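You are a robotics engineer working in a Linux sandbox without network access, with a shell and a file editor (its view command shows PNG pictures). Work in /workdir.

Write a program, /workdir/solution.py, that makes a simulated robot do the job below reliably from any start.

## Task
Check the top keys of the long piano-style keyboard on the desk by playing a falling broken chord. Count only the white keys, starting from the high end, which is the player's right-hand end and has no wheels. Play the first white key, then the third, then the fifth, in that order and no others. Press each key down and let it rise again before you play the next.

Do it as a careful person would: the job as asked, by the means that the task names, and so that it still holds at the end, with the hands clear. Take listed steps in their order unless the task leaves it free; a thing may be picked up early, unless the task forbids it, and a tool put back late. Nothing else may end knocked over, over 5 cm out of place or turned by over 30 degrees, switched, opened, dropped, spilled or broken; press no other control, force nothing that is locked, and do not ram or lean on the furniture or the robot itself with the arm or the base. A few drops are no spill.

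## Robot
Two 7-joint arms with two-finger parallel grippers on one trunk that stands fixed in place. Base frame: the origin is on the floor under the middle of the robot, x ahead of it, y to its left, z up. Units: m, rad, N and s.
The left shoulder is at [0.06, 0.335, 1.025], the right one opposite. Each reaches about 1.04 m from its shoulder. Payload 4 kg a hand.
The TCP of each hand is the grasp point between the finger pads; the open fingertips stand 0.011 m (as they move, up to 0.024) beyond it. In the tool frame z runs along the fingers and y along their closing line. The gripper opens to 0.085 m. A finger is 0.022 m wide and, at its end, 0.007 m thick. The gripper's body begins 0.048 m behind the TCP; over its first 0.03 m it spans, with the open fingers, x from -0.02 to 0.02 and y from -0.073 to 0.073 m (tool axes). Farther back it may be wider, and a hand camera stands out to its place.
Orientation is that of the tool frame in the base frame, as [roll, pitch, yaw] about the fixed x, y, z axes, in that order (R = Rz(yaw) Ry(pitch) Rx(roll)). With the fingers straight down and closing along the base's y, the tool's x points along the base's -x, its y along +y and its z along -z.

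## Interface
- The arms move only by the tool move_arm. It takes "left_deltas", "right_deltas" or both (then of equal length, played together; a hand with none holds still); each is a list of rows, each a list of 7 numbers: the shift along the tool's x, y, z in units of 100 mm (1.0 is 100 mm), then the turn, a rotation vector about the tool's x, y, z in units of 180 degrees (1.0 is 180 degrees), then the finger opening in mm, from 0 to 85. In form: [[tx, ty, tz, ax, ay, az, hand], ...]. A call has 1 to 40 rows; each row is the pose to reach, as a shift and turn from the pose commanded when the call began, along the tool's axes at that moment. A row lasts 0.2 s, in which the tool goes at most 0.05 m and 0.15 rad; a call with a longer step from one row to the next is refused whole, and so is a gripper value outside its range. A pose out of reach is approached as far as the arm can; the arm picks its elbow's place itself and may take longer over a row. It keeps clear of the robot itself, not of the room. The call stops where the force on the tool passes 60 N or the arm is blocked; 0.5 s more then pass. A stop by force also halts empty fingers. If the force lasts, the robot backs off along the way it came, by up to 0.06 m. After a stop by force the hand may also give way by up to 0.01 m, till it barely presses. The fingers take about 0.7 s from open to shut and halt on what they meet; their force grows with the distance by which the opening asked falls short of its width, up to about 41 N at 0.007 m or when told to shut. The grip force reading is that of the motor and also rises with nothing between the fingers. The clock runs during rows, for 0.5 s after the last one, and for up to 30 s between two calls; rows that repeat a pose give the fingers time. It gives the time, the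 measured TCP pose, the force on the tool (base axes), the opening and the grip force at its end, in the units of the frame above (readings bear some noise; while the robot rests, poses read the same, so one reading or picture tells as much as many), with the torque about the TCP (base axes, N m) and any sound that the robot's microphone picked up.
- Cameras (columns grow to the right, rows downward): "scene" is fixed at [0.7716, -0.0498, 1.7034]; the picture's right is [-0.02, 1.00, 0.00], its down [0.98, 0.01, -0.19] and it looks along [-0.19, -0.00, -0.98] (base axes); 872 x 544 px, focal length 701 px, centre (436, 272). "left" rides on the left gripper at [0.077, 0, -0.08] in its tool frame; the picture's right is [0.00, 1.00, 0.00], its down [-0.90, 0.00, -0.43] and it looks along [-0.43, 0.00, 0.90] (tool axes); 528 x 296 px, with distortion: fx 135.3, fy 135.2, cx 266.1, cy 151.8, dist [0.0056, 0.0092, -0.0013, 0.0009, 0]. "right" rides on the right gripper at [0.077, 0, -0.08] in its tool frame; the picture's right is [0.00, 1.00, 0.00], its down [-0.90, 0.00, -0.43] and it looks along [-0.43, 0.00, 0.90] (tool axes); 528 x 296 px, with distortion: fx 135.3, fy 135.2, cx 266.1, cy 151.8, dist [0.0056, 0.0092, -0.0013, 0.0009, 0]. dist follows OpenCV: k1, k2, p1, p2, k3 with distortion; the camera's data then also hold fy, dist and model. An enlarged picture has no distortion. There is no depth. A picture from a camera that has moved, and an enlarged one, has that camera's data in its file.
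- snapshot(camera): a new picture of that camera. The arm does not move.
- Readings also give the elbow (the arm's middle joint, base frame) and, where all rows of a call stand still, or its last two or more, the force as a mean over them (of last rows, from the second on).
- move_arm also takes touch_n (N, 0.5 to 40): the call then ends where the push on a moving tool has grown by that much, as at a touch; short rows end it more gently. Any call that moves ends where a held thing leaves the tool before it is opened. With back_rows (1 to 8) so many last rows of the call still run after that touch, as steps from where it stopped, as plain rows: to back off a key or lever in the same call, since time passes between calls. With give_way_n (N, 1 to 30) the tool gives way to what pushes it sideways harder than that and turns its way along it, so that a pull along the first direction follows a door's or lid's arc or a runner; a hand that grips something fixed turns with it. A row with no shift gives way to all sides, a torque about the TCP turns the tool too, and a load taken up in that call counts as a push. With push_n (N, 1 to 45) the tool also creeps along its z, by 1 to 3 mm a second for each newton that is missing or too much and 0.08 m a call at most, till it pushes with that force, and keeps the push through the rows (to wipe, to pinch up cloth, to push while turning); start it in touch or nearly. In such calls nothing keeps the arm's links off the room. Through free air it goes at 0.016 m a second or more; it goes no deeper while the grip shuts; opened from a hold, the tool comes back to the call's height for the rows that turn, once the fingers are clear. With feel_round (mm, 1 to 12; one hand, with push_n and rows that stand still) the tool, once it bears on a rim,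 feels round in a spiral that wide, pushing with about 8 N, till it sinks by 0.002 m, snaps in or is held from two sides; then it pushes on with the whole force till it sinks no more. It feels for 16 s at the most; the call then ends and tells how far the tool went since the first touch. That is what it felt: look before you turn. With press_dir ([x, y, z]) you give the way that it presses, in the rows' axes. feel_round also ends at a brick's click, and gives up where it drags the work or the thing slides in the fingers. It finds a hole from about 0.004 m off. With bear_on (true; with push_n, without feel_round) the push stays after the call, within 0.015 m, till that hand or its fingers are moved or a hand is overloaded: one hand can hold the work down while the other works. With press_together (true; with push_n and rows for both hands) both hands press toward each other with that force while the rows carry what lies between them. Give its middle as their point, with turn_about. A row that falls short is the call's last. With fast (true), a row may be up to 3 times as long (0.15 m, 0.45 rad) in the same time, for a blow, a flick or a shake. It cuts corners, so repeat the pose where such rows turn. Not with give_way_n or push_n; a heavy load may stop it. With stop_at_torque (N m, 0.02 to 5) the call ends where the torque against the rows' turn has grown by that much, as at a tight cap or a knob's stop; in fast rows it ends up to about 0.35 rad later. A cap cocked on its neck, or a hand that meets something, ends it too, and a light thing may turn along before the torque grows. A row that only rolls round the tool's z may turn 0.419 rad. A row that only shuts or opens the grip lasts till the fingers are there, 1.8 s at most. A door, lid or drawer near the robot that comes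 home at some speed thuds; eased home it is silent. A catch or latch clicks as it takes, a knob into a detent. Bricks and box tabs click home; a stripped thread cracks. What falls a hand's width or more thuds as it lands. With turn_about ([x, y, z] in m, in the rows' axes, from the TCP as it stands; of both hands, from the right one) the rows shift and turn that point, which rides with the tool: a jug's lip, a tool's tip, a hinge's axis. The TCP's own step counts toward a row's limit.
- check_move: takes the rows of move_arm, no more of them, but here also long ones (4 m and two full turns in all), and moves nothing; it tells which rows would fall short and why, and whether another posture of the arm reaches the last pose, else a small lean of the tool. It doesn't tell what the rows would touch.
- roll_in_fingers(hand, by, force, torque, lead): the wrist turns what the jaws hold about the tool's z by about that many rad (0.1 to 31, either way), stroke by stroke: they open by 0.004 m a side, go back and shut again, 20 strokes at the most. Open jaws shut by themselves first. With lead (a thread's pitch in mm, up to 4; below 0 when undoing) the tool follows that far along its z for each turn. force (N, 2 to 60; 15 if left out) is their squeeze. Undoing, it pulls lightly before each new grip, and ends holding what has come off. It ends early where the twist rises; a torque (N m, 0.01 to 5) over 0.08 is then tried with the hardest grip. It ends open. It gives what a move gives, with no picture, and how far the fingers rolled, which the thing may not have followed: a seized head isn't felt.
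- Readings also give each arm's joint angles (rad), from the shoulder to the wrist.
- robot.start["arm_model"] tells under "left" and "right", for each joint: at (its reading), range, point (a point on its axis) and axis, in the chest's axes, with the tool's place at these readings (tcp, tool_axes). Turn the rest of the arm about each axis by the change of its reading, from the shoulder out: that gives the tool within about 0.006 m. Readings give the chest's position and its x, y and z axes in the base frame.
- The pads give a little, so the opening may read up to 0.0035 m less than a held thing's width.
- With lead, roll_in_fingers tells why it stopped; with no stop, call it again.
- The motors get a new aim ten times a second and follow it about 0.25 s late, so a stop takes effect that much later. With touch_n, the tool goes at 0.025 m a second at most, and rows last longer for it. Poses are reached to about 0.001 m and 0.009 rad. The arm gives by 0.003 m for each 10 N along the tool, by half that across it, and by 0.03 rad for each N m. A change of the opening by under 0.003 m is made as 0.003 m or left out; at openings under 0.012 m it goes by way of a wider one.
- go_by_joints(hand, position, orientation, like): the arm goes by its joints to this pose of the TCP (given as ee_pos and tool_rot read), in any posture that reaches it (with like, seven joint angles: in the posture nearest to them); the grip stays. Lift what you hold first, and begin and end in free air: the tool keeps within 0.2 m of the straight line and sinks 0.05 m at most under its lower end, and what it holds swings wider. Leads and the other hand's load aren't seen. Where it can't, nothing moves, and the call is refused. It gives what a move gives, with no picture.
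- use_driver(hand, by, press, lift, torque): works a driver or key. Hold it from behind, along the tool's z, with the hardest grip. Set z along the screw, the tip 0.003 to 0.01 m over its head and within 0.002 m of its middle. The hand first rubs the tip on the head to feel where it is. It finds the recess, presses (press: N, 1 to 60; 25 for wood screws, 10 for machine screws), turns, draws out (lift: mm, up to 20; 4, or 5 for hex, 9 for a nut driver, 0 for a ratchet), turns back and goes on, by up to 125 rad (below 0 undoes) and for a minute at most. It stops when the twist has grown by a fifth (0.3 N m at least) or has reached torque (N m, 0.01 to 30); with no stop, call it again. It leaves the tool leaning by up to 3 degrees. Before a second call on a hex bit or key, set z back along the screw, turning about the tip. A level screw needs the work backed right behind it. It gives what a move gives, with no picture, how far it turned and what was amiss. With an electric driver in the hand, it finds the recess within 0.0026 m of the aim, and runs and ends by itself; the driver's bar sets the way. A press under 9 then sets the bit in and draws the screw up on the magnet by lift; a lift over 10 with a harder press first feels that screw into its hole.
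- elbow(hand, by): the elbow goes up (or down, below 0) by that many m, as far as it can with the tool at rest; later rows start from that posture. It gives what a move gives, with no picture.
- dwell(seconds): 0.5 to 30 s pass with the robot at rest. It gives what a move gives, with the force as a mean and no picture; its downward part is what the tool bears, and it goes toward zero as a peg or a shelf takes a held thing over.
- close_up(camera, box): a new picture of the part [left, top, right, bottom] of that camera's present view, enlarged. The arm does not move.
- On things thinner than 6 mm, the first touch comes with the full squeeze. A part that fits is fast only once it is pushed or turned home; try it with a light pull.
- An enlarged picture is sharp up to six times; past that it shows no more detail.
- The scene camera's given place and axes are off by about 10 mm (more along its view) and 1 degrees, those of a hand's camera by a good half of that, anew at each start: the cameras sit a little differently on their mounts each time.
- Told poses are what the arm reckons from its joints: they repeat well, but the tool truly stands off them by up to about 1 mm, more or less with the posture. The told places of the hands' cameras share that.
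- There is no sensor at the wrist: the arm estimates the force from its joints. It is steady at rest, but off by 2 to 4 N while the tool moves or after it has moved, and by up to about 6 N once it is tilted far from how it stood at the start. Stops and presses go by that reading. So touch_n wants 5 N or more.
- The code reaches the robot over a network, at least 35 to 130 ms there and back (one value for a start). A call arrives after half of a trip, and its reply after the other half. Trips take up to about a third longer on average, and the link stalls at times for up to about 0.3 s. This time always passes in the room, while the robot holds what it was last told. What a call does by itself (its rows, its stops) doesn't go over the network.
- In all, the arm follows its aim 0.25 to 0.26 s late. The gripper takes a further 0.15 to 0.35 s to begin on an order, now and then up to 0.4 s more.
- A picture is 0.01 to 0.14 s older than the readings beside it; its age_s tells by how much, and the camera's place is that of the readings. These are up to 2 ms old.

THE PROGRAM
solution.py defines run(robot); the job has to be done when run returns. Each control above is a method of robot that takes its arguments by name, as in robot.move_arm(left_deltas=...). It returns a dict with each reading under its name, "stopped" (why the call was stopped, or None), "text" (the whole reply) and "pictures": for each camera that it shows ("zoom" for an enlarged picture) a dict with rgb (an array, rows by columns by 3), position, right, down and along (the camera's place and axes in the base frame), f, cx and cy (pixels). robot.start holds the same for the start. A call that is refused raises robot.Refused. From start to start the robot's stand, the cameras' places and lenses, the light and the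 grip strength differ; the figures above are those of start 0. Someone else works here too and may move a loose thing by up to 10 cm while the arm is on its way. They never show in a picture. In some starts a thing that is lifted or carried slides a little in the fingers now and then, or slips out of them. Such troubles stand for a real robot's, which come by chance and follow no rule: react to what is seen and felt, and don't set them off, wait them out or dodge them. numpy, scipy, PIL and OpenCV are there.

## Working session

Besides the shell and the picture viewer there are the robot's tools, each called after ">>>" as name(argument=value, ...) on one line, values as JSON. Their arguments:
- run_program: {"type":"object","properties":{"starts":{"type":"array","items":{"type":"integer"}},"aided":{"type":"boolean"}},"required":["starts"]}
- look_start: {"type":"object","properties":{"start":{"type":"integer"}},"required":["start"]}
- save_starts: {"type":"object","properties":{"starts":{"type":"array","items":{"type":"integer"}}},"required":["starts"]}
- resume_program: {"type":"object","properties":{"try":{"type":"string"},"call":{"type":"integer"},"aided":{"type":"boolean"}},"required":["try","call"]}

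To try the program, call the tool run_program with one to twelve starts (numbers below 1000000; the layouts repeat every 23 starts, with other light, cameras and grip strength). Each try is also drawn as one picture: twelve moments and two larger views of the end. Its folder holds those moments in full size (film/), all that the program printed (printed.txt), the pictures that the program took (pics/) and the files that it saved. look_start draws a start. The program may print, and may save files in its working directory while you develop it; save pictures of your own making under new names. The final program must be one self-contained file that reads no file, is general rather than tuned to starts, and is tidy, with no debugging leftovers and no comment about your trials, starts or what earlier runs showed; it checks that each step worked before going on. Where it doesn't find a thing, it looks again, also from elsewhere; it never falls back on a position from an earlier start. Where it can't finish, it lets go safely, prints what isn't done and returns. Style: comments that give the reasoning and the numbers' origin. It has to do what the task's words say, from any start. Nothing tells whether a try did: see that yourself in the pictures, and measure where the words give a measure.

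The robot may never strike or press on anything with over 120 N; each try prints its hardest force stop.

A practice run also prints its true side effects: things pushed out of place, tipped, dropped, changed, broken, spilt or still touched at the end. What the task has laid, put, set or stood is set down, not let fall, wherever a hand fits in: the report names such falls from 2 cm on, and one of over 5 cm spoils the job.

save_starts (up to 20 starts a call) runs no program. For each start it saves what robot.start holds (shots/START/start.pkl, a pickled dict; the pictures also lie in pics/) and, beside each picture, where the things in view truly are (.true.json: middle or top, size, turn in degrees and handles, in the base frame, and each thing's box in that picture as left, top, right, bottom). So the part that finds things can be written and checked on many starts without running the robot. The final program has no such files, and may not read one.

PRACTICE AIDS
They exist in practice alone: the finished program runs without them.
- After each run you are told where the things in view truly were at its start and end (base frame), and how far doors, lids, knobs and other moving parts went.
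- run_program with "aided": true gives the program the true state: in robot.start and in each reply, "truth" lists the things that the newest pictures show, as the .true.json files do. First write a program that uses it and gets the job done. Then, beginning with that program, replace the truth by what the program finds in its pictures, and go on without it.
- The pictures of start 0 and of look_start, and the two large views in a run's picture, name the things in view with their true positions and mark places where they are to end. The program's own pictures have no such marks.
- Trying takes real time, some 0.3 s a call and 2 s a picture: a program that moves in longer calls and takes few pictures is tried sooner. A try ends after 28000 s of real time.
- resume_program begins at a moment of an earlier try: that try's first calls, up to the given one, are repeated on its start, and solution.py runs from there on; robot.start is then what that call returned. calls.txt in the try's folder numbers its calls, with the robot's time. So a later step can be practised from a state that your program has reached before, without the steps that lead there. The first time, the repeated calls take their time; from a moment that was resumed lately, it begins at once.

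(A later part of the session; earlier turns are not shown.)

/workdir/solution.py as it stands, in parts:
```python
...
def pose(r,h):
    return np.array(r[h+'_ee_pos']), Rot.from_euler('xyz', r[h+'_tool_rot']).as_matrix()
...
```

View /tmp/a.png

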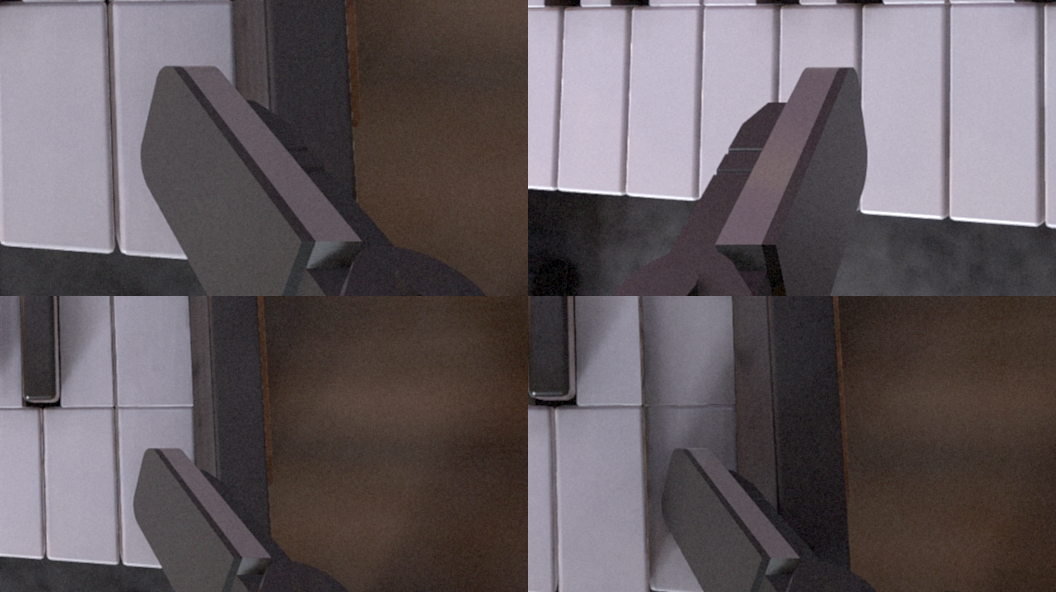

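```bash
cd /workdir; cat > core.py <<'E'
"""Play white keys 1, 3 and 5, counted from the high end of the piano keyboard.

The scene camera finds the keyboard's high end. One hand then looks from close by,
measures its camera's mounting error on its own fingertips, and plays each key with
a single finger of the open gripper, checking by sight, sound and touch as it goes.
"""
import cv2
import numpy as np
from scipy.ndimage import gaussian_filter1d, map_coordinates
from scipy.optimize import least_squares, minimize
from scipy.spatial.transform import Rotation

CHORD = (1, 3, 5)

# The keyboard, in metres. Its frame has the origin at the front corner of the highest
# key's top, x away from the player, y toward the low end and z up.
PITCH = 0.023          # from one white key to the next
WHITE_FRONT = 0.050    # length of the white keys' wide part, before the black keys
BLACK_WIDTH = 0.012
BLACK_HEIGHT = 0.010
TRAVEL = 0.0105        # from the keys' top to the finger's corner on a key fully down
# Gap n lies after the n-th white key. Down from a top C, the gaps C-B (1) and F-E (5)
# have no black key, and so on in every octave.
PLAIN_GAPS = (1, 5)

# The open gripper, in the tool frame (from the robot's description).
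OPENING_MM = 85
PAD_INNER, PAD_OUTER = 0.0427, 0.0496
PAD_HALF_WIDTH, PAD_END = 0.011, 0.011
# Shut, the fingers are as wide as a key just behind their pads and would dip its
# neighbours, so one finger plays. The hand leans sideways, which puts the other finger
# 0.092 m * sin(LEAN) = 35 mm higher: clear of the black keys and of the 14 mm block at
# the keyboard's end even with a key down. It leans toward the low end, off that block.
LEAN = np.radians(22)
CORNER = np.array([-PAD_HALF_WIDTH, -PAD_OUTER, PAD_END])  # the lowest corner, leaning
BETWEEN_TIPS = np.array([0.0, 0.0, PAD_END])
# Leaning, the finger spreads further to the low side of its corner than to the high.
AIM_ACROSS = -0.002
AIM_DEPTH = 0.022      # the pad's 22 mm then lie between front edge and black keys
HOVER = 0.020          # clears the black keys and the end block

# Parts of the hand camera's picture (left, top, right, bottom) to enlarge.
WIDE_BOX = [96, 20, 436, 211]
NEAR_BOX = [146, 100, 386, 235]


class Trouble(Exception):
    """A step failed before any harm was done; looking afresh may put it right."""


class Spoiled(Exception):
    """Something happened that playing on would not put right."""


def turn(axis, angle):
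    return Rotation.from_euler(axis, angle).as_matrix()


def grid(xs, ys, z=0.0):
    """Points [len(xs), len(ys), 3] of a level plane."""
    x, y = np.meshgrid(xs, ys, indexing="ij")
    return np.stack([x, y, np.full_like(x, z)], axis=-1)


def has_black_key(gap):
    return gap > 0 and gap % 7 not in PLAIN_GAPS


class Keyboard:
    """Where the keyboard's frame lies in the base frame."""

    def __init__(self, origin, yaw):
        self.origin, self.yaw = np.asarray(origin, float), yaw
        self.axes = turn("z", yaw)

    def to_base(self, points):
        return self.origin + np.asarray(points) @ self.axes.T

    def aim(self, key, height):
        """The place for the finger's corner, at a height over a white key."""
        return self.to_base([AIM_DEPTH, (key - 0.5) * PITCH + AIM_ACROSS, height])


class View:
    """A picture without distortion, and the camera that took it."""

    def __init__(self, picture):
        self.grey = picture["rgb"].astype(np.float32).mean(axis=2)
        self.position = np.array(picture["position"], float)
        self.axes = np.column_stack([picture[k] for k in ("right", "down", "along")])
        self.f = picture["f"]
        self.centre = np.array([picture["cx"], picture["cy"]]) - 0.5

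    def correct(self, error):
        """Apply a mounting error: a shift along the camera's axes, and a roll."""
        self.position = self.position + self.axes @ error[:3]
        self.axes = self.axes @ turn("z", error[3])

    def project(self, points):
        seen = (points - self.position) @ self.axes
        return self.centre + self.f * seen[..., :2] / np.maximum(seen[..., 2:], 1e-3)

    def read(self, pixels):
        """Brightness at pixels; NaN outside the picture and where it is masked."""
        return map_coordinates(self.grey, [pixels[..., 1], pixels[..., 0]],
                               order=1, cval=np.nan)

    def sample(self, points):
        return self.read(self.project(points))

    def mask_fingers(self, tcp, tool):
        """Blank out the fingers: each a pad and a wider link behind it, plus 1 mm."""
        mask = np.zeros(self.grey.shape, np.uint8)
        boxes = [(0.012, PAD_INNER - 0.001, PAD_OUTER + 0.001, 0.012),
                 (0.012, PAD_INNER - 0.001, 0.058, 0.005),
                 (0.021, 0.030, 0.078, -0.024)]
        for side in (-1, 1):
            for half, inner, outer, end in boxes:
                box = np.array([[x, side * y, z] for x in (-half, half)
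                                for y in (inner, outer) for z in (-0.06, end)])
                outline = self.project(tcp + box @ tool.T).round().astype(np.int32)
                cv2.fillConvexPoly(mask, cv2.convexHull(outline), 1)
        self.grey[mask > 0] = np.nan


# ---------------------------------------------------------------- finding the keyboard

def search_keyboard(view, heights, radius):
    """Match a drawing of the top octave to the view, seen as if from straight above.

    The drawing includes the dark end block on the player's right, which tells the high
    end from the other octaves and from the low end. The key pitch fixes the scale, and
    with it the height. Returns the best pose, to a few mm and 2 degrees.
    """
    cell, before, beyond = 0.002, 0.016, 0.016
    drawing = grid(np.arange(-before, 0.085, cell), np.arange(-beyond, 8.2 * PITCH, cell))
    x, y = drawing[..., 0] + 1e-6, drawing[..., 1] + 1e-6
    white = (x > 0) & (y > 0)
    for gap in filter(has_black_key, range(9)):
        white &= (x < WHITE_FRONT) | (abs(y - gap * PITCH) > BLACK_WIDTH / 2)
    template = cv2.GaussianBlur(white.astype(np.float32), (0, 0), 1.0)

    # Heights are tried in steps of 2 % of the camera's distance: 2 mm at the drawing's ends.
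    far, near = view.position[2] - min(heights), view.position[2] - max(heights)
    drops = np.geomspace(near, far, int(np.log(far / near) / 0.02) + 2)
    grey = cv2.GaussianBlur(view.grey, (0, 0), 0.5 * cell * view.f / drops.mean())
    size = int(2 * radius / cell)
    square = np.float32([[0, 0], [size, 0], [size, size], [0, size]])
    best_score, best = -1.0, None
    for drop in drops:
        middle = view.position - view.axes[:, 2] * drop / view.axes[2, 2]
        for yaw in np.radians(np.arange(-32, 33, 4)):
            plane = Keyboard(middle - turn("z", yaw) @ [radius, radius, 0], yaw)
            patch = (size / 2 + (square - size / 2) / 10).astype(np.float32)
            pixels = view.project(plane.to_base(np.c_[patch[:, ::-1] * cell, np.zeros(4)]))
            warp = cv2.getPerspectiveTransform(patch, pixels.astype(np.float32))
            top = cv2.warpPerspective(grey, warp, (size, size), borderMode=cv2.BORDER_REPLICATE,
                                      flags=cv2.INTER_LINEAR | cv2.WARP_INVERSE_MAP)
            _, score, _, (col, row) = cv2.minMaxLoc(
                cv2.matchTemplate(top, template, cv2.TM_CCOEFF_NORMED))
            if score > best_score:
                corner = [row * cell + before, col * cell + beyond, 0]
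                best_score, best = score, Keyboard(plane.to_base(corner), yaw)
    search_keyboard.score = best_score
    return best


def shades(view, board):
    """The brightness of white and of black keys, or None if the pose doesn't fit the view.

    Four sets of spots must each look as the pose predicts: white keys, white just before
    each black key, black keys and the end block. So a pose that is off by a key, by an
    octave or by 1 cm in depth fails.
    """
    blacks = [gap * PITCH for gap in range(8) if has_black_key(gap)]
    spots = [
        grid([0.010, 0.025, 0.040], (np.arange(8) + 0.5) * PITCH),
        grid([WHITE_FRONT - 0.010], np.add.outer(blacks, [-0.004, 0.004]).ravel()),
        grid(WHITE_FRONT + np.array([0.010, 0.020]), blacks, BLACK_HEIGHT / 2),
        grid([0.030, 0.045, 0.060, 0.075], [-0.009]),
    ]
    values = [view.sample(board.to_base(s)).ravel() for s in spots]
    values = [v[np.isfinite(v)] for v in values]
    if min(map(len, values)) < 2:
        return None
    white, black = np.median(values[0]), np.median(values[2])
    # The divide lies low, as the hand's shadow can dim white keys to half.
    divide = black + 0.35 * (white - black)
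    right = [np.mean((v > divide) == bright) for v, bright in zip(values, (1, 1, 0, 0))]
    shades.last = (round(white), round(black), np.round(right, 2))
    return (white, black) if white > 1.5 * black and min(right) >= 0.7 else None


def find_gaps(view, board, white):
    """Points on the thin dark lines between white keys, as (gap, point in the base frame)."""
    step = 0.00025
    across = np.arange(-0.007, 0.007, step)
    found = []
    for gap in range(1, 9):
        last = WHITE_FRONT - 0.004 if has_black_key(gap) else 0.09
        for depth in np.arange(0.008, last, 0.006):
            patch = grid(depth + np.linspace(-0.002, 0.002, 9), gap * PITCH + across)
            profile = view.sample(board.to_base(patch)).mean(axis=0)
            if np.isnan(profile).any() or min(profile[0], profile[-1]) < 0.5 * white:
                continue
            dip = gaussian_filter1d(profile, 8) - gaussian_filter1d(profile, 2)
            i = np.argmax(dip)
            if dip[i] > 0.02 * white and 4 < i < len(across) - 5:
                found.append((gap, board.to_base([depth, gap * PITCH + across[i], 0])))
    return found


def find_fronts(view, board, white):
    """A point on the front edge of each white key in sight, as {key: point}."""
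    step = 0.00025
    depths = np.arange(-0.007, 0.007, step)
    found = {}
    for key in range(1, 9):
        middle = (key - 0.5) * PITCH
        patch = grid(depths, middle + np.linspace(-0.005, 0.005, 21))
        profile = view.sample(board.to_base(patch)).mean(axis=1)
        if np.isfinite(profile).all() and profile[-1] - profile[0] > 0.3 * white:
            i = np.argmax(gaussian_filter1d(profile, 2, order=1))
            found[key] = board.to_base([depths[i], middle, 0])
    return found


def fit_keyboard(view, board, trust):
    """Refine a pose on the gaps and front edges in the view; None if it doesn't fit.

    trust is how well the given depth, height and (per 0.1 m) yaw are known already. It
    keeps them steady where the fingers hide most edges; across the keys the view decides.
    """
    start = board
    for _ in range(3):
        levels = shades(view, board)
        if levels is None:
            return None
        gaps, fronts = find_gaps(view, board, levels[0]), find_fronts(view, board, levels[0])
        if len(gaps) < 6:
            return None
        rays = np.array([p for _, p in gaps] + list(fronts.values())) - view.position
        wanted = np.array([gap * PITCH for gap, _ in gaps] + [0.0] * len(fronts))
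        axis = np.array([1] * len(gaps) + [0] * len(fronts))

        def moved(change):
            return Keyboard(start.to_base(change[:3]), start.yaw + change[3] / 0.1)

        def misses(change):
            trial = moved(change)
            hits = view.position + rays * ((trial.origin[2] - view.position[2]) / rays[:, 2:])
            local = (hits - trial.origin) @ trial.axes
            return (local[np.arange(len(axis)), axis] - wanted) / 0.0004  # an edge's scatter

        change = least_squares(lambda c: np.r_[misses(c), c[[0, 2, 3]] / trust], np.zeros(4),
                               loss="soft_l1", x_scale=0.001).x
        board = moved(change)
    fit_keyboard.last = (len(gaps), len(fronts), np.round(np.median(abs(misses(change))) * 0.4, 2), np.round(change * 1000, 1))
    return board if np.median(abs(misses(change))) < 2 else None


def has_risen(view, board, key):
    """Whether a key's front edge is in line with its neighbours'.

    The camera stands about 40 mm behind that edge and 150 mm over it, so the edge of a
    key that stayed down would seem set back by 2.5 mm. Half of that is allowed.
    """
    fronts = find_fronts(view, board, shades(view, board)[0])
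    depth = {k: (p - board.origin) @ board.axes[:, 0] for k, p in fronts.items()}
    beside = [depth[k] for k in (key - 1, key + 1) if k in depth]
    has_risen.last = {k: round(d * 1000, 2) for k, d in depth.items()}
    return key in depth and bool(beside) and depth[key] - np.mean(beside) < 0.0012


# ------------------------------------------------------- the hand camera's mounting error

def fingertip_edges():
    """Points [edge, point, 3] on the pads' outline from the camera, and their outward normals."""
    t = np.linspace(0, 1, 9)[:, None]
    edges, normals = [], []
    for side in (-1, 1):
        # The pad's corners are rounded by about 4 mm; its top outline lies on that round.
        for a, b, outward in (
                ([0.0102, PAD_INNER + 0.001, 0.0093], [0.0102, PAD_OUTER - 0.002, 0.0093], [0.8, 0, 0.6]),
                ([0.006, PAD_INNER, PAD_END], [-0.006, PAD_INNER, PAD_END], [0, -1, 0]),
                ([PAD_HALF_WIDTH, PAD_OUTER, 0.006], [PAD_HALF_WIDTH, PAD_OUTER, 0.0], [0.7, 0.7, 0])):
            edges.append((np.array(a) * (1 - t) + np.array(b) * t) * [1, side, 1])
            normals.append(np.array([outward]) * [1, side, 1])
    return np.array(edges), np.array(normals)


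def measure_mounting(view, tcp, tool):
    """The camera's error, from the dark fingertips against white keys; None if unclear.

    The camera may sit 1 cm or more off its told place, and the finger has under 4 mm to
    spare on each side. With the error measured at the fingertips, what remains of it
    hardly matters for a key just under them.
    """
    edges, normals = fingertip_edges()
    points = (tcp + edges @ tool.T - view.position) @ view.axes
    normals = normals @ tool.T @ view.axes
    white = np.percentile(view.grey, 90)
    smooth = cv2.GaussianBlur(view.grey, (0, 0), 1.0) / white

    def contrasts(shifts, roll, margin):
        """Outside minus inside brightness for each shift and edge."""
        sides = []
        for offset in (margin, -margin):
            seen = (points + offset * normals - shifts[:, None, None, :]) @ turn("z", roll)
            pixels = view.centre + view.f * seen[..., :2] / seen[..., 2:]
            sides.append(map_coordinates(smooth, [pixels[..., 1], pixels[..., 0]], order=1))
        return (sides[0] - sides[1]).mean(axis=2)

    # A coarse search over four times the usual error, then a fine one. The root favours
    # a place where all six edges show over one where a few are strong.
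    span = np.arange(-0.024, 0.0241, 0.0015)
    shifts = np.stack(np.meshgrid(span, span, span), axis=-1).reshape(-1, 3)
    coarse = shifts[np.argmax(np.sqrt(contrasts(shifts, 0.0, 0.0015).clip(0)).sum(axis=1))]
    error = np.r_[coarse, 0.0]
    for margin in (0.001, 0.0005):
        error = minimize(lambda e: -contrasts(e[None, :3], e[3], margin).sum(), error,
                         method="Nelder-Mead",
                         options={"xatol": 1e-5, "initial_simplex": error + np.r_[
                             np.zeros((1, 4)), np.diag([0.001, 0.001, 0.002, 0.01])]}).x
    measure_mounting.last = (np.round(error * 1000, 1), contrasts(error[None, :3], error[3], 0.001)[0].round(2))
    return error if contrasts(error[None, :3], error[3], 0.001).min() > 0.15 else None


# ----------------------------------------------------------------------------- the arms

def attitude(yaw, tilt, lean=0.0):
    """The tool's axes, with the fingers tilted forward from straight down.

    The hand camera (on the tool's +x) is on top: from there it sees fingertips and keys
    together, and it is well clear of the things that lie before the keyboard.
    """
    return turn("z", yaw) @ turn("x", -lean) @ turn("y", -tilt) @ np.diag([1.0, -1.0, -1.0])


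class Arm:
    def __init__(self, robot, side):
        self.robot, self.side = robot, side
        model = robot.start["arm_model"][side]
        joints = np.array(model["point"])
        self.shoulder = joints[1] + robot.start["chest position"]
        self.span = np.linalg.norm(joints[3] - joints[1]) + np.linalg.norm(joints[5] - joints[3])
        self.hand_length = np.linalg.norm(model["tcp"] - joints[5])
        self.camera_error = None
        self.update(robot.start)

    def update(self, reply):
        self.tcp = np.array(reply[self.side + "_ee_pos"])
        self.tool = turn("xyz", reply[self.side + "_tool_rot"])
        self.joints = np.array(reply[self.side + "_joint angles"])
        return reply

    def corner(self):
        return self.tcp + self.tool @ CORNER

    def least_tilt(self, board):
        """The smallest forward tilt that brings the keys in reach, or None.

        Tilting draws the wrist back toward the shoulder. 3 % of the arm's span is kept in
        hand, so that the elbow stays bent; past 50 degrees the hand would hang too low.
        """
        for tilt in np.radians(np.arange(30, 51)):
            tool = attitude(board.yaw, tilt, LEAN)
            wrists = [board.aim(key, HOVER) - tool @ (CORNER + [0, 0, self.hand_length])
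                      for key in (min(CHORD), max(CHORD) + 1)]
            if np.linalg.norm(wrists - self.shoulder, axis=1).max() < 0.97 * self.span:
                return tilt
        return None

    def send(self, tcp, tool, step, **options):
        """One straight move, in rows of the given length (or longer, to fit 40 rows)."""
        shift = self.tool.T @ (tcp - self.tcp)
        spin = Rotation.from_matrix(self.tool.T @ tool).as_rotvec()
        count = int(min(40, 1 + max(np.linalg.norm(shift) / step, np.linalg.norm(spin) / 0.1)))
        rows = [[*(shift / 0.1 * part), *(spin / np.pi * part), OPENING_MM]
                for part in np.linspace(0, 1, count + 1)[1:]]
        return self.update(self.robot.move_arm(**{self.side + "_deltas": rows}, **options))

    def move(self, place, tool, point=(0, 0, 0), step=0.03):
        """Take a point of the tool to a place through free air, and check that it got there."""
        tcp = place - tool @ point
        reply = self.send(tcp, tool, step)
        askew = Rotation.from_matrix(self.tool.T @ tool).magnitude()
        if reply["stopped"] or np.linalg.norm(self.tcp - tcp) > 0.006 or askew > 0.04:
            raise Trouble(f"the {self.side} hand fell short of its goal ({reply['stopped']})")
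        return reply

    def roll_camera_up(self):
        """Half a turn of the last joint, toward the middle of its range, if it is needed."""
        if self.tool[0, 0] < 0:
            like = self.joints.copy()
            like[6] -= np.pi * np.sign(like[6])
            rolled = Rotation.from_matrix(self.tool @ turn("z", np.pi)).as_euler("xyz")
            self.update(self.robot.go_by_joints(hand=self.side, position=self.tcp.tolist(),
                                                orientation=rolled.tolist(), like=like.tolist()))
            if self.tool[0, 0] < 0:
                raise Trouble(f"the {self.side} wrist did not roll")

    def withdraw(self):
        """Straight up off the keys, then back to rest before its shoulder, out of the way."""
        rest = self.shoulder + [0.42, 0.0, 0.03]
        if self.tcp[2] < rest[2] - 0.15:
            self.send(self.tcp + [-0.01, 0, 0.04], self.tool, 0.02)
            self.send(self.tcp + [-0.06, 0, 0.08], self.tool, 0.03)
        # The hand turns as the arm swings, which keeps the wrist off its joint limits.
        reach = self.tcp - self.shoulder
        tool = attitude(0, 0) if self.tool[0, 0] > 0 else turn("z", -np.arctan2(reach[1], reach[0])) @ self.tool
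        self.move(rest, tool, step=0.04)

    def look(self, box):
        reply = self.update(self.robot.close_up(camera=self.side, box=box))
        view = View(reply["pictures"]["zoom"])
        return view

    def look_past_fingers(self):
        view = self.look(NEAR_BOX)
        view.correct(self.camera_error)
        view.mask_fingers(self.tcp, self.tool)
        return view
E
cat > t_scene.py <<'E'
import pickle,json,time,sys,numpy as np,core
for s in map(int,sys.argv[1:]):
    d=pickle.load(open(f'shots/{s}/start.pkl','rb'))
    t=json.load(open(f'shots/{s}/pics/000_scene.true.json'))
    c=[x for x in t['things'] if x['name'].startswith('C6')][0]['handles'][0]
    v=core.View(d['pictures']['scene']); t0=time.time()
    b=core.search_keyboard(v,(0.65,0.95),0.6)
    ok=core.shades(v,b)
    print(s,round(time.time()-t0,1),round(core.search_keyboard.score,2),((b.to_base([0.023,0.0115,0])-c)*1000).round(),round(np.degrees(b.yaw)),ok is not None,core.shades.last)
E
python3 t_scene.py $(seq 0 22)
```

```text
0 2.0 0.93 [  2.   0. -11.] 0 True (155, 23, array([1., 1., 1., 1.]))
1 1.9 0.92 [ 12. -17.  -1.] 0 True (163, 26, array([1., 1., 1., 1.]))
2 1.9 0.92 [ 12.   6. -17.] 0 True (135, 19, array([1., 1., 1., 1.]))
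3 1.9 0.92 [-20.  -4. -11.] 0 True (186, 33, array([1., 1., 1., 1.]))
4 2.0 0.91 [  5.   6. -53.] 0 True (140, 16, array([1., 1., 1., 1.]))
5 2.0 0.93 [ 11.   4. -35.] 0 True (131, 15, array([1., 1., 1., 1.]))
6 2.1 0.93 [ 3. -5. -1.] 0 True (142, 22, array([1., 1., 1., 1.]))
7 2.4 0.92 [ 16. -11.   9.] 0 True (150, 28, array([1., 1., 1., 1.]))
8 2.1 0.92 [  1.   3. -18.] 0 True (132, 23, array([1., 1., 1., 1.]))
9 2.2 0.9 [ 10.  12. -18.] 0 True (152, 24, array([1., 1., 1., 1.]))
10 2.2 0.91 [-15.  10. -24.] 0 True (161, 32, array([1., 1., 1., 1.]))
11 2.0 0.91 [ 25. -22. -18.] 0 True (137, 17, array([1., 1., 1., 1.]))
12 2.0 0.92 [-18.   1.  -0.] 0 True (158, 22, array([1., 1., 1., 1.]))
13 1.9 0.91 [  3.  16. -48.] 0 True (154, 26, array([1., 1., 1., 1.]))
14 1.9 0.92 [  1.   5. -11.] 0 True (128, 20, array([1., 1., 1., 1.]))
15 2.0 0.92 [ -5.   3. -35.] 0 True (154, 22, array([1., 1., 1., 1.]))
16 2.1 0.91 [ -3. -25. -23.] 0 True (151, 22, array([1., 1., 1., 1.]))
17 2.0 0.92 [ 9. -8. -1.] 0 True (157, 45, array([1., 1., 1., 1.]))
18 1.9 0.92 [-12. -12. -11.] 0 True (144, 21, array([1., 1., 1., 1.]))
19 2.0 0.91 [-24. -19. -35.] 0 True (145, 21, array([1., 1., 1., 1.]))
20 2.1 0.91 [ -8.   7. -40.] 0 True (154, 28, array([1., 1., 1., 1.]))
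21 2.1 0.92 [ -6.   3. -18.] 0 True (187, 38, array([1., 1., 1., 1.]))
22 2.1 0.93 [  2.   2. -18.] 0 True (151, 30, array([1., 1., 1., 1.]))
```

```bash
cd /workdir; sed -i 's/^PITCH = 0.023          #/PITCH = 0.0228         #/' core.py; cat >> core.py <<'E'


# ------------------------------------------------------------------------------ the job

def find_roughly(robot, arms):
    """The keyboard's pose to a few cm: from the scene camera, else from the hands."""
    desk_heights = (0.65, 0.95)
    view = View(robot.snapshot(camera="scene")["pictures"]["scene"])
    board = search_keyboard(view, desk_heights, 0.6)
    if shades(view, board):
        return board
    for arm in arms:
        arm.roll_camera_up()
        arm.move(arm.shoulder * [1, 0.4, 1] + [0.55, 0, 0.03], attitude(0, np.radians(45)))
        view = arm.look([0, 0, 528, 296])
        arm.withdraw()
        board = search_keyboard(view, desk_heights, 0.6)
        if shades(view, board):
            return board
    raise Trouble("the keyboard's high end is not to be seen")


def survey(arm, rough, tilt):
    """The pose as the hand camera sees it, from high enough for any error of the rough one."""
    arm.move(rough.to_base([-0.06, 4.5 * PITCH, 0.12]), attitude(rough.yaw, tilt), BETWEEN_TIPS)
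    view = arm.look(WIDE_BOX)
    heights = rough.origin[2] + np.array([-0.07, 0.09])
    board = fit_keyboard(view, search_keyboard(view, heights, 0.35), trust=0.02)
    if board is None:
        raise Trouble("the hand camera does not find the keyboard")
    return board


def calibrate(arm, board, tilt):
    """Measure the camera's error with both fingertips before white keys; returns the true pose.

    If black keys or the desk lie behind a fingertip, the hand shifts and looks again. The
    fingers stay put in the picture, so the brightest of all looks shows their outline.
    """
    tool, backdrop = attitude(board.yaw, tilt), 0
    # Aim the line of sight through the fingertips at the middle of the keys' wide part.
    sight = tool @ (BETWEEN_TIPS - CAMERA_IN_TOOL)
    tips = board.to_base([WHITE_FRONT / 2, 4.5 * PITCH, 0]) + sight * 0.05 / sight[2]
    for shift in (0.0, -0.015, 0.015):
        arm.move(tips + shift * board.axes[:, 0], tool, BETWEEN_TIPS, step=0.02)
        view = arm.look(NEAR_BOX)
        outline = copy.copy(view)
        outline.grey = backdrop = np.maximum(backdrop, view.grey)
        error = measure_mounting(outline, arm.tcp, arm.tool)
        if error is not None:
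            break
    else:
        raise Trouble("the fingertips do not stand out against the keys")
    arm.camera_error = error
    board = Keyboard(board.origin + view.axes @ error[:3], board.yaw)
    view.correct(error)
    view.mask_fingers(arm.tcp, arm.tool)
    board = fit_keyboard(view, board, trust=0.02)
    if board is None:
        raise Trouble("the keyboard is not where it was just seen")
    return board


def hover(arm, board, key, tilt):
    """Bring the finger over a key and look; returns the refined pose and the view."""
    arm.move(board.aim(key, HOVER), attitude(board.yaw, tilt, LEAN), CORNER, step=0.02)
    view = arm.look_past_fingers()
    board = fit_keyboard(view, board, trust=0.001)
    if board is None:
        raise Trouble(f"the keys around key {key} are not where they were seen")
    return board, view


def press(arm, board, key, tool):
    """Take the key to its stop in one slow stroke. Returns how many notes sounded.

    A key's spring is too weak to feel, but the key clicks two thirds of the way down and
    its stop can be felt. The stroke ends at that touch or 2 mm past where the stop should
    be, as a harder push makes the finger skid; it goes on if the key hasn't shown both signs.
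    """
    clicks = stalls = 0
    for depth in TRAVEL + np.array([0.002, 0.004, 0.006, 0.008]):
        goal = board.aim(key, -depth)
        reply = arm.send(goal - tool @ CORNER, tool, 0.0015, touch_n=5)
        clicks += str(reply.get("heard")).count("click")
        if reply["stopped"] or arm.corner()[2] - goal[2] > 0.001:
            stalls += 1
            if clicks or stalls == 2:
                break
    return clicks


def play(arm, board, tilt, played):
    """Play the keys of the chord that are not yet in played, and add them to it."""
    while True:
        to_play = [key for key in CHORD if key not in played]
        # From over the next key, or one key on after the last, the played key is in view.
        key = to_play[0] if to_play else played[-1] + 1
        board, view = hover(arm, board, key, tilt)
        if played and not has_risen(view, board, played[-1]):
            raise Trouble(f"key {played[-1]} was not seen to rise again")
        if not to_play:
            return
        tool = attitude(board.yaw, tilt, LEAN)
        # Line up just over the key, so that the stroke itself is straight down.
        for _ in range(4):
            arm.move(board.aim(key, 0.008), tool, CORNER, step=0.006)
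            across = (arm.corner() - board.aim(key, 0)) @ board.axes[:, 1]
            if abs(across) < 0.001:
                break
        else:
            raise Trouble(f"the finger does not line up with key {key}")
        clicks = press(arm, board, key, tool)
        if clicks:
            played.append(key)
        reply = arm.move(board.aim(key, HOVER), tool, CORNER, step=0.008)
        clicks += str(reply.get("heard")).count("click")
        if clicks == 0:
            raise Trouble(f"key {key} did not sound")
        if clicks > 1:
            raise Spoiled(f"{clicks} notes sounded at key {key}")


def attempt(robot, arms, played):
    """Find the keyboard afresh and play what is left, with the hand that reaches it best."""
    rough = find_roughly(robot, arms)
    arm = min(arms, key=lambda a: a.least_tilt(rough) or np.inf)
    try:
        arm.roll_camera_up()
        tilt = arm.least_tilt(rough) or np.radians(45)
        board = calibrate(arm, survey(arm, rough, tilt), tilt)
        tilt = arm.least_tilt(board)
        if tilt is None:
            raise Trouble(f"the keys are out of the {arm.side} hand's reach")
        play(arm, board, tilt, played)
    finally:
        arm.withdraw()


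def run(robot):
    arms = [Arm(robot, "right"), Arm(robot, "left")]
    played = []
    for _ in range(4):
        try:
            for arm in arms:
                arm.withdraw()
            attempt(robot, arms, played)
        except (Trouble, robot.Refused) as trouble:
            print(f"Starting over from a distance: {trouble}.")
        except Spoiled as fault:
            print(f"Stopped: {fault}.")
            break
        else:
            print(f"Done: played white keys {played} from the high end, each rose again.")
            return
    print(f"Not done: of white keys {list(CHORD)}, those played are {played}.")
E
python3 - <<'E'
s=open('/workdir/core.py').read()
s=s.replace('import cv2\n','import copy\n\nimport cv2\n',1)
s=s.replace("BETWEEN_TIPS = np","CAMERA_IN_TOOL = np.array([0.077, 0.0, -0.08])\nBETWEEN_TIPS = np",1)
open('/workdir/core.py','w').write(s)
E
cat > debug_tail.py <<'E'


# ---- debug wrapper
import pickle
_run = run
LOG = []
def _wrap(name, after):
    fn = globals()[name]
    def w(*a, **k):
        out = fn(*a, **k)
        after(out, a, k, w)
        return out
    globals()[name] = w
TRUE = {}
def _err(b):
    if b is None: return None
    p = b.to_base([0.023, PITCH / 2, 0])
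    return (np.round((p - TRUE['C6']) * 1000, 1).tolist() if TRUE else np.round(p, 4).tolist()), round(float(np.degrees(b.yaw)), 2)
_wrap('search_keyboard', lambda o, a, k, w: print(' search', round(w.score, 2), _err(o)))
_wrap('fit_keyboard', lambda o, a, k, w: print(' fit', _err(o), getattr(w, 'last', None), shades.last))
_wrap('measure_mounting', lambda o, a, k, w: print(' mount', a[0].f, w.last))
_wrap('has_risen', lambda o, a, k, w: print(' risen', o, a[2], {k: float(v) for k, v in w.last.items()}))
def _pr(o, a, k, w):
    arm, b, key, tool = a
    print(' PRESS', arm.side, key, 'clicks', o, 'corner-aim', np.round((arm.corner() - b.aim(key, 0)) * 1000, 1), 'tilt', round(float(np.degrees(np.arcsin(tool[0, 2]))), 1), 'q', arm.joints.round(2))
_wrap('press', _pr)
class Spy:
    def __init__(s, r): s.r = r; s.start = r.start; s.Refused = r.Refused
    def __getattr__(s, n):
        def f(**k):
            o = getattr(s.r, n)(**k)
            LOG.append((n, k, o))
            if 'touch_n' in k:
                side = 'left' if 'left_deltas' in k else 'right'
                print('   stroke', o['t'], o[side + '_ee_pos'], o[side + '_ft_force'], o.get('heard'), (o['stopped'] or '')[:18], {t['name'][:-10]: t['now'] for t in o.get('truth', []) if 'piano' in t['name'] and t['now'] != 0})
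            elif o.get('heard') or o.get('stopped') or 'out of reach' in o['text']: print('   !!', n, o.get('heard'), o['stopped'], [l for l in o['text'].split('\n') if 'reach' in l])
            return o
        return f
def run(robot):
    for t in robot.start.get('truth', []):
        if 'piano' in t['name']: TRUE[t['name'][:2]] = np.array(t['handles'][0])
    try: _run(Spy(robot))
    finally: pickle.dump((robot.start, LOG), open('log.pkl', 'wb'))
E
cat core.py debug_tail.py > solution.py
```

```text
(no output)
```

>>> run_program(starts=[0], aided=true)

```text
start 0: the program crashed; ended at 22 s after 7 calls; force stops 0; side effects: none; picture: runs/010_start0/film.png
truly, at the start (base frame, m): C6 piano key middle [0.882, -0.145, 0.791], turned to -0.0 degrees (shut 0.0, open 3.0); A5 piano key middle [0.87, -0.099, 0.791], turned to -0.0 degrees (shut 0.0, open 3.0); F5 piano key middle [0.877, -0.052, 0.791], turned to -0.0 degrees (shut 0.0, open 3.0); Left typing key middle [0.681, 0.171, 0.775], slid to -0.0 (shut 0.0, open 0.004); Down typing key middle [0.681, 0.151, 0.775], slid to -0.0 (shut 0.0, open 0.004); RCtrl typing key middle [0.682, 0.191, 0.775], slid to -0.0 (shut 0.0, open 0.004); Right typing key middle [0.68, 0.131, 0.775], slid to -0.0 (shut 0.0, open 0.004); Menu typing key middle [0.682, 0.211, 0.775], slid to -0.0 (shut 0.0, open 0.004); AltGr typing key middle [0.683, 0.231, 0.775], slid to -0.0 (shut 0.0, open 0.004); Up typing key middle [0.701, 0.15, 0.776], slid to -0.0 (shut 0.0, open 0.004); RShift typing key middle [0.702, 0.178, 0.776], slid to -0.0 (shut 0.0, open 0.004); PgDn typing key middle [0.701, 0.13, 0.776], slid to -0.0 (shut 0.0, open 0.004); slash typing key middle [0.703, 0.205, 0.776],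 slid to -0.0 (shut 0.0, open 0.004); dot typing key middle [0.703, 0.225, 0.776], slid to -0.0 (shut 0.0, open 0.004); comma typing key middle [0.704, 0.245, 0.776], slid to -0.0 (shut 0.0, open 0.004); Enter typing key middle [0.722, 0.162, 0.777], slid to -0.0 (shut 0.0, open 0.004)
truly, at the end (base frame, m): C6 piano key middle [0.882, -0.145, 0.791], turned to -0.0 degrees (shut 0.0, open 3.0); A5 piano key middle [0.87, -0.099, 0.791], turned to -0.0 degrees (shut 0.0, open 3.0); F5 piano key middle [0.877, -0.052, 0.791], turned to -0.0 degrees (shut 0.0, open 3.0); shortcut pad solo button middle [0.688, -0.258, 0.806], slid to -0.0 (shut 0.0, open 0.002); Space typing key middle [0.685, 0.303, 0.775], slid to -0.0 (shut 0.0, open 0.004); Alt typing key middle [0.687, 0.378, 0.775], slid to -0.0 (shut 0.0, open 0.004); shortcut pad mono button middle [0.688, -0.258, 0.786], slid to -0.0 (shut 0.0, open 0.002); shortcut pad mute button middle [0.708, -0.242, 0.806], slid to -0.0 (shut 0.0, open 0.002); Fn typing key middle [0.687, 0.403, 0.775], slid to -0.0 (shut 0.0, open 0.004); V typing key middle [0.706, 0.325, 0.776], slid to -0.0 (shut 0.0, open 0.004); C typing key middle [0.706, 0.345, 0.776], slid to -0.0 (shut 0.0, open 0.004); B typing key middle [0.705, 0.305, 0.776], slid to -0.0 (shut 0.0, open 0.004); X typing key middle [0.707, 0.365, 0.776], slid to -0.0 (shut 0.0, open 0.004); Ctrl typing key middle [0.688, 0.428, 0.775], slid to -0.0 (shut 0.0, open 0.004); AltGr typing key middle [0.683, 0.231, 0.775], slid to -0.0 (shut 0.0, open 0.004); N typing key middle [0.705, 0.285, 0.776], slid to -0.0 (shut 0.0, open 0.004)
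truly, parts that move: C6 piano key turns from 0 (shut) to 3 (open) degrees: -0 at the start, -0 to -0 on the way, -0 at the end; A5 piano key turns from 0 (shut) to 3 (open) degrees: -0 at the start, -0 to -0 on the way, -0 at the end; F5 piano key turns from 0 (shut) to 3 (open) degrees: -0 at the start, -0 to -0 on the way, -0 at the end; Left typing key slides from 0 (shut) to 4 (open) mm: -0 at the start, -0 to -0 on the way, -0 at the end; Down typing key slides from 0 (shut) to 4 (open) mm: -0 at the start, -0 to -0 on the way, -0 at the end; RCtrl typing key slides from 0 (shut) to 4 (open) mm: -0 at the start, -0 to -0 on the way, -0 at the end; Right typing key slides from 0 (shut) to 4 (open) mm: -0 at the start, -0 to -0 on the way, -0 at the end; Menu typing key slides from 0 (shut) to 4 (open) mm: -0 at the start, -0 to -0 on the way, -0 at the end
 search 0.93 ([2.5, -0.0, -11.2], 0.0)
Traceback (most recent call last):
  File "solution.py", line 624, in run
    try: _run(Spy(robot))
         ~~~~^^^^^^^^^^^^
  File "solution.py", line 573, in run
    attempt(robot, arms, played)
    ~~~~~~~^^^^^^^^^^^^^^^^^^^^^
  File "solution.py", line 557, in attempt
    board = calibrate(arm, survey(arm, rough, tilt), tilt)
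                           ~~~~~~^^^^^^^^^^^^^^^^^^
  File "solution.py", line 452, in survey
    view = arm.look(WIDE_BOX)
  File "solution.py", line 418, in look
    reply = self.update(self.robot.close_up(camera=self.side, box=box))
  File "solution.py", line 355, in update
    self.tcp = np.array(reply[self.side + "_ee_pos"])
                        ~~~~~^^^^^^^^^^^^^^^^^^^^^^^
KeyError: 'right_ee_pos'
```

```bash
cd /workdir; python3 - <<'E'
s=open('core.py').read()
s=s.replace("CAMERA_IN_TOOL = np.array([0.077, 0.0, -0.08])\n","")
s=s.replace("BETWEEN_TIPS - CAMERA_IN_TOOL","BETWEEN_TIPS - arm.camera_place")
s=s.replace("""        self.update(robot.start)

""","""        self.update(robot.start)
        camera = View(robot.start["pictures"][side])
        self.camera_place = (camera.position - self.tcp) @ self.tool  # as told, in the tool frame
        self.camera_axes = self.tool.T @ camera.axes

""")
s=s.replace("""        reply = self.update(self.robot.close_up(camera=self.side, box=box))
        view = View(reply["pictures"]["zoom"])
        return view
""","""        \"\"\"An enlarged picture. It comes without readings, but its camera tells the tool's pose.\"\"\"
        view = View(self.robot.close_up(camera=self.side, box=box)["pictures"]["zoom"])
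        self.tool = Rotation.from_matrix(view.axes @ self.camera_axes.T).as_matrix()
        self.tcp = view.position - self.tool @ self.camera_place
        return view
""")
open('core.py','w').write(s)
E
cat core.py debug_tail.py > solution.py
```

```text
(no output)
```

>>> run_program(starts=[0], aided=true)

```text
start 0: the program ran to its end; ended at 54 s after 28 calls; force stops 0; side effects: none; picture: runs/011_start0/film.png
truly, at the start (base frame, m): C6 piano key middle [0.882, -0.145, 0.791], turned to -0.0 degrees (shut 0.0, open 3.0); A5 piano key middle [0.87, -0.099, 0.791], turned to -0.0 degrees (shut 0.0, open 3.0); F5 piano key middle [0.877, -0.052, 0.791], turned to -0.0 degrees (shut 0.0, open 3.0); Left typing key middle [0.681, 0.171, 0.775], slid to -0.0 (shut 0.0, open 0.004); Down typing key middle [0.681, 0.151, 0.775], slid to -0.0 (shut 0.0, open 0.004); RCtrl typing key middle [0.682, 0.191, 0.775], slid to -0.0 (shut 0.0, open 0.004); Right typing key middle [0.68, 0.131, 0.775], slid to -0.0 (shut 0.0, open 0.004); Menu typing key middle [0.682, 0.211, 0.775], slid to -0.0 (shut 0.0, open 0.004); AltGr typing key middle [0.683, 0.231, 0.775], slid to -0.0 (shut 0.0, open 0.004); Up typing key middle [0.701, 0.15, 0.776], slid to -0.0 (shut 0.0, open 0.004); RShift typing key middle [0.702, 0.178, 0.776], slid to -0.0 (shut 0.0, open 0.004); PgDn typing key middle [0.701, 0.13, 0.776], slid to -0.0 (shut 0.0, open 0.004); slash typing key middle [0.703, 0.205, 0.776], slid to -0.0 (shut 0.0, open 0.004); dot typing key middle [0.703, 0.225, 0.776], slid to -0.0 (shut 0.0, open 0.004); comma typing key middle [0.704, 0.245, 0.776], slid to -0.0 (shut 0.0, open 0.004); Enter typing key middle [0.722, 0.162, 0.777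], slid to -0.0 (shut 0.0, open 0.004)
truly, at the end (base frame, m): C6 piano key middle [0.882, -0.145, 0.791], turned to -0.0 degrees (shut 0.0, open 3.0); A5 piano key middle [0.87, -0.099, 0.791], turned to -0.0 degrees (shut 0.0, open 3.0); F5 piano key middle [0.877, -0.052, 0.791], turned to -0.0 degrees (shut 0.0, open 3.0); shortcut pad solo button middle [0.688, -0.258, 0.806], slid to -0.0 (shut 0.0, open 0.002); Space typing key middle [0.685, 0.303, 0.775], slid to -0.0 (shut 0.0, open 0.004); shortcut pad mono button middle [0.688, -0.258, 0.786], slid to -0.0 (shut 0.0, open 0.002); Alt typing key middle [0.687, 0.378, 0.775], slid to -0.0 (shut 0.0, open 0.004); shortcut pad mute button middle [0.708, -0.242, 0.806], slid to -0.0 (shut 0.0, open 0.002); Fn typing key middle [0.687, 0.403, 0.775], slid to -0.0 (shut 0.0, open 0.004); V typing key middle [0.706, 0.325, 0.776], slid to -0.0 (shut 0.0, open 0.004); C typing key middle [0.706, 0.345, 0.776], slid to -0.0 (shut 0.0, open 0.004); B typing key middle [0.705, 0.305, 0.776], slid to -0.0 (shut 0.0, open 0.004); X typing key middle [0.707, 0.365, 0.776], slid to -0.0 (shut 0.0, open 0.004); Ctrl typing key middle [0.688, 0.428, 0.775], slid to -0.0 (shut 0.0, open 0.004); AltGr typing key middle [0.683, 0.231, 0.775], slid to -0.0 (shut 0.0, open 0.004); N typing key middle [0.705, 0.285, 0.776], slid to -0.0 (shut 0.0, open 0.004)
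truly, parts that move: C6 piano key turns from 0 (shut) to 3 (open) degrees: -0 at the start, -0 to 3.2 on the way, -0 at the end; A5 piano key turns from 0 (shut) to 3 (open) degrees: -0 at the start, -0 to 3.2 on the way, -0 at the end; F5 piano key turns from 0 (shut) to 3 (open) degrees: -0 at the start, -0 to 3.2 on the way, -0 at the end; Left typing key slides from 0 (shut) to 4 (open) mm: -0 at the start, -0 to -0 on the way, -0 at the end; Down typing key slides from 0 (shut) to 4 (open) mm: -0 at the start, -0 to -0 on the way, -0 at the end; RCtrl typing key slides from 0 (shut) to 4 (open) mm: -0 at the start, -0 to -0 on the way, -0 at the end; Right typing key slides from 0 (shut) to 4 (open) mm: -0 at the start, -0 to -0 on the way, -0 at the end; Menu typing key slides from 0 (shut) to 4 (open) mm: -0 at the start, -0 to -0 on the way, -0 at the end
 search 0.93 ([2.5, -0.0, -11.2], 0.0)
 search 0.93 ([3.9, 2.7, -16.0], 0.0)
 fit ([3.1, 3.4, -13.0], -0.11) (77, 8, np.float64(0.23), array([-0.8,  0.8,  3. , -0.2])) (178, 47, array([1., 1., 1., 1.]))
 mount 297.0 (array([  3.9,   3.5, -13. ,  -0.1]), array([0.63, 0.61, 0.36, 0.47, 0.63, 0.55], dtype=float32))
 fit ([0.6, -0.1, 0.0], -0.24) (50, 4, np.float64(0.04), array([ 2.8,  0.5,  0.7, -0.2])) (137, 19, array([1., 1., 1., 1.]))
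 fit ([0.6, 0.4, 0.0], -0.24) (10, 0, np.float64(0.0), array([ 0. ,  0.5, -0. , -0. ])) (168, 31, array([1., 1., 1., 1.]))
   stroke 30.2 [0.8376, -0.1868, 0.8189] [1.7, -1.0, 1.9] click  {'C6': 3.2}
 PRESS right 1 clicks 1 corner-aim [  0.2   0.2 -10.8] tilt 33.9 q [ 0.14  1.2  -0.65  0.96  1.43  1.03 -0.96]
 fit ([1.0, 0.5, -0.1], -0.36) (20, 2, np.float64(0.0), array([ 0.3,  0.2, -0.1, -0.2])) (163, 30, array([1., 1., 1., 1.]))
 risen True 1 {1: 0.0, 2: -0.0}
   stroke 37.7 [0.8384, -0.1409, 0.8187] [1.2, -2.1, 3.3] click  {'A5': 3.2}
 PRESS right 3 clicks 1 corner-aim [  0.3   0.4 -10.8] tilt 33.9 q [ 0.23  1.25 -0.65  0.84  1.41  1.09 -0.93]
 fit ([0.8, 0.5, 0.1], -0.3) (41, 4, np.float64(0.01), array([-0.1, -0. ,  0.2,  0.1])) (190, 33, array([1., 1., 1., 1.]))
 risen True 3 {1: 0.0, 2: -0.0, 3: 0.0, 4: 0.0}
   stroke 45.3 [0.8388, -0.0952, 0.8191] [-0.8, -1.1, 2.2] click  {'F5': 3.2}
 PRESS right 5 clicks 1 corner-aim [  1.    0.4 -10.6] tilt 33.9 q [ 0.33  1.31 -0.66  0.67  1.39  1.16 -0.88]
 fit ([0.7, 0.7, 0.3], -0.26) (48, 5, np.float64(0.01), array([-0.1,  0.1,  0.2,  0.1])) (169, 25, array([1., 1., 1., 1.]))
 risen True 5 {1: 0.0, 2: 0.0, 3: 0.0, 4: -0.0, 5: -0.0}
Done: played white keys [1, 3, 5] from the high end, each rose again.
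```

View /workdir/runs/011_start0/film.png

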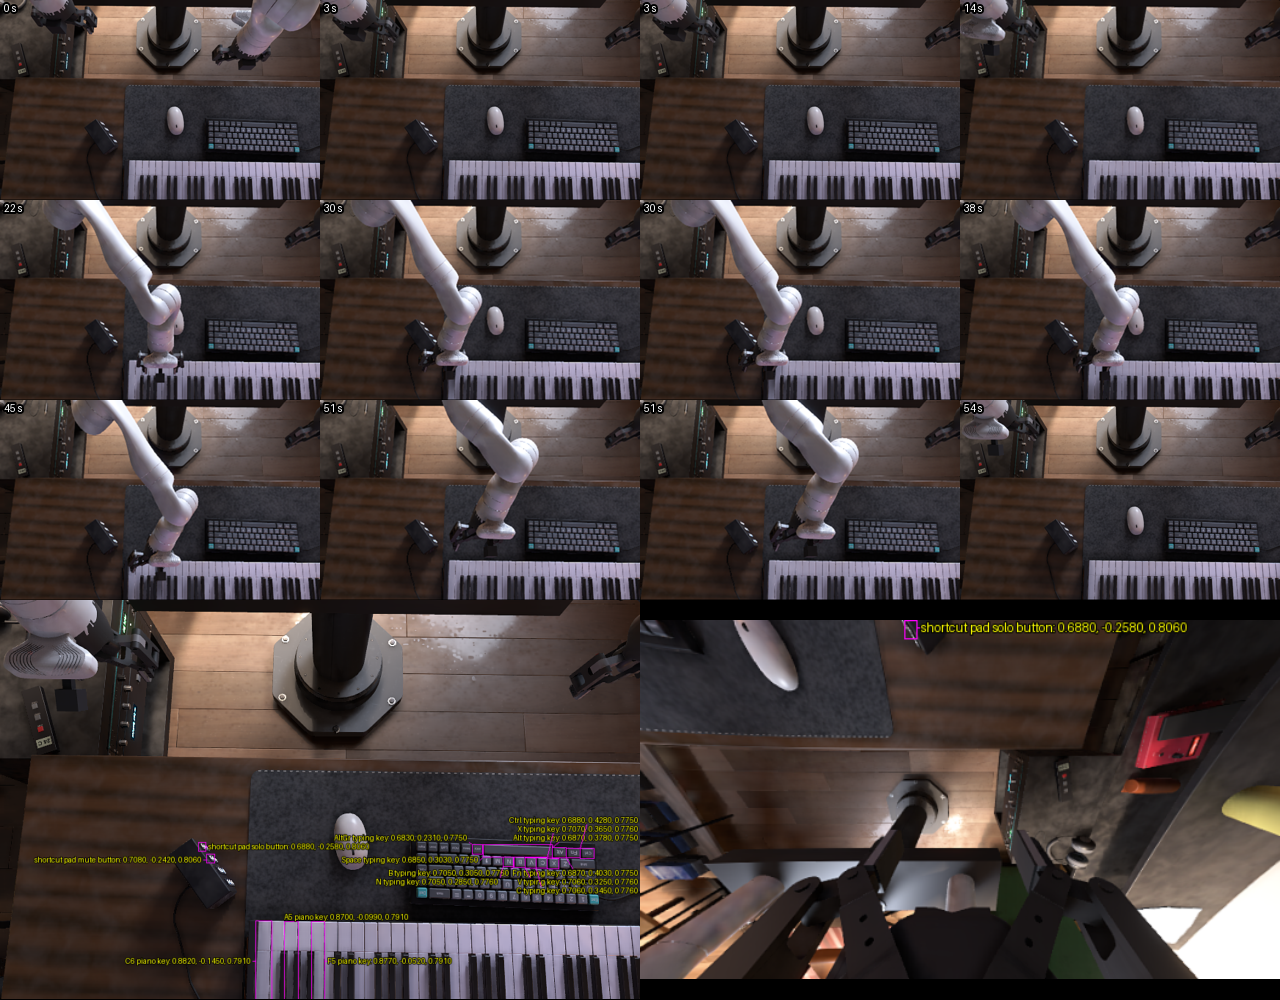

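```bash
cd /workdir; cat > zs.py <<'E'
import cv2,numpy as np,glob,sys
f=sorted(glob.glob(sys.argv[1]+'/pics/*zoom.png'))
z=[cv2.resize(cv2.imread(x),(528,296)) for x in f]
while len(z)%3: z.append(z[0]*0)
cv2.imwrite('/tmp/a.png',np.vstack([np.hstack(z[i:i+3]) for i in range(0,len(z),3)]))
E
python3 zs.py runs/011_start0; cat runs/011_start0/calls.txt | tr '\n' ';'
```

```text
1 1.0 s move_arm;2 2.8 s move_arm;3 2.9 s snapshot;4 14.5 s go_by_joints;5 18.7 s move_arm;6 18.8 s close_up;7 21.8 s move_arm;8 21.9 s close_up;9 24.6 s move_arm;10 24.7 s close_up;11 26.7 s move_arm;12 30.2 s move_arm;13 31.6 s move_arm;14 32.9 s move_arm;15 33.0 s close_up;16 34.1 s move_arm;17 37.7 s move_arm;18 39.3 s move_arm;19 40.7 s move_arm;20 40.8 s close_up;21 41.9 s move_arm;22 45.3 s move_arm;23 46.8 s move_arm;24 47.8 s move_arm;25 48.0 s close_up;26 49.2 s move_arm;27 50.7 s move_arm;28 53.7 s move_arm;
```

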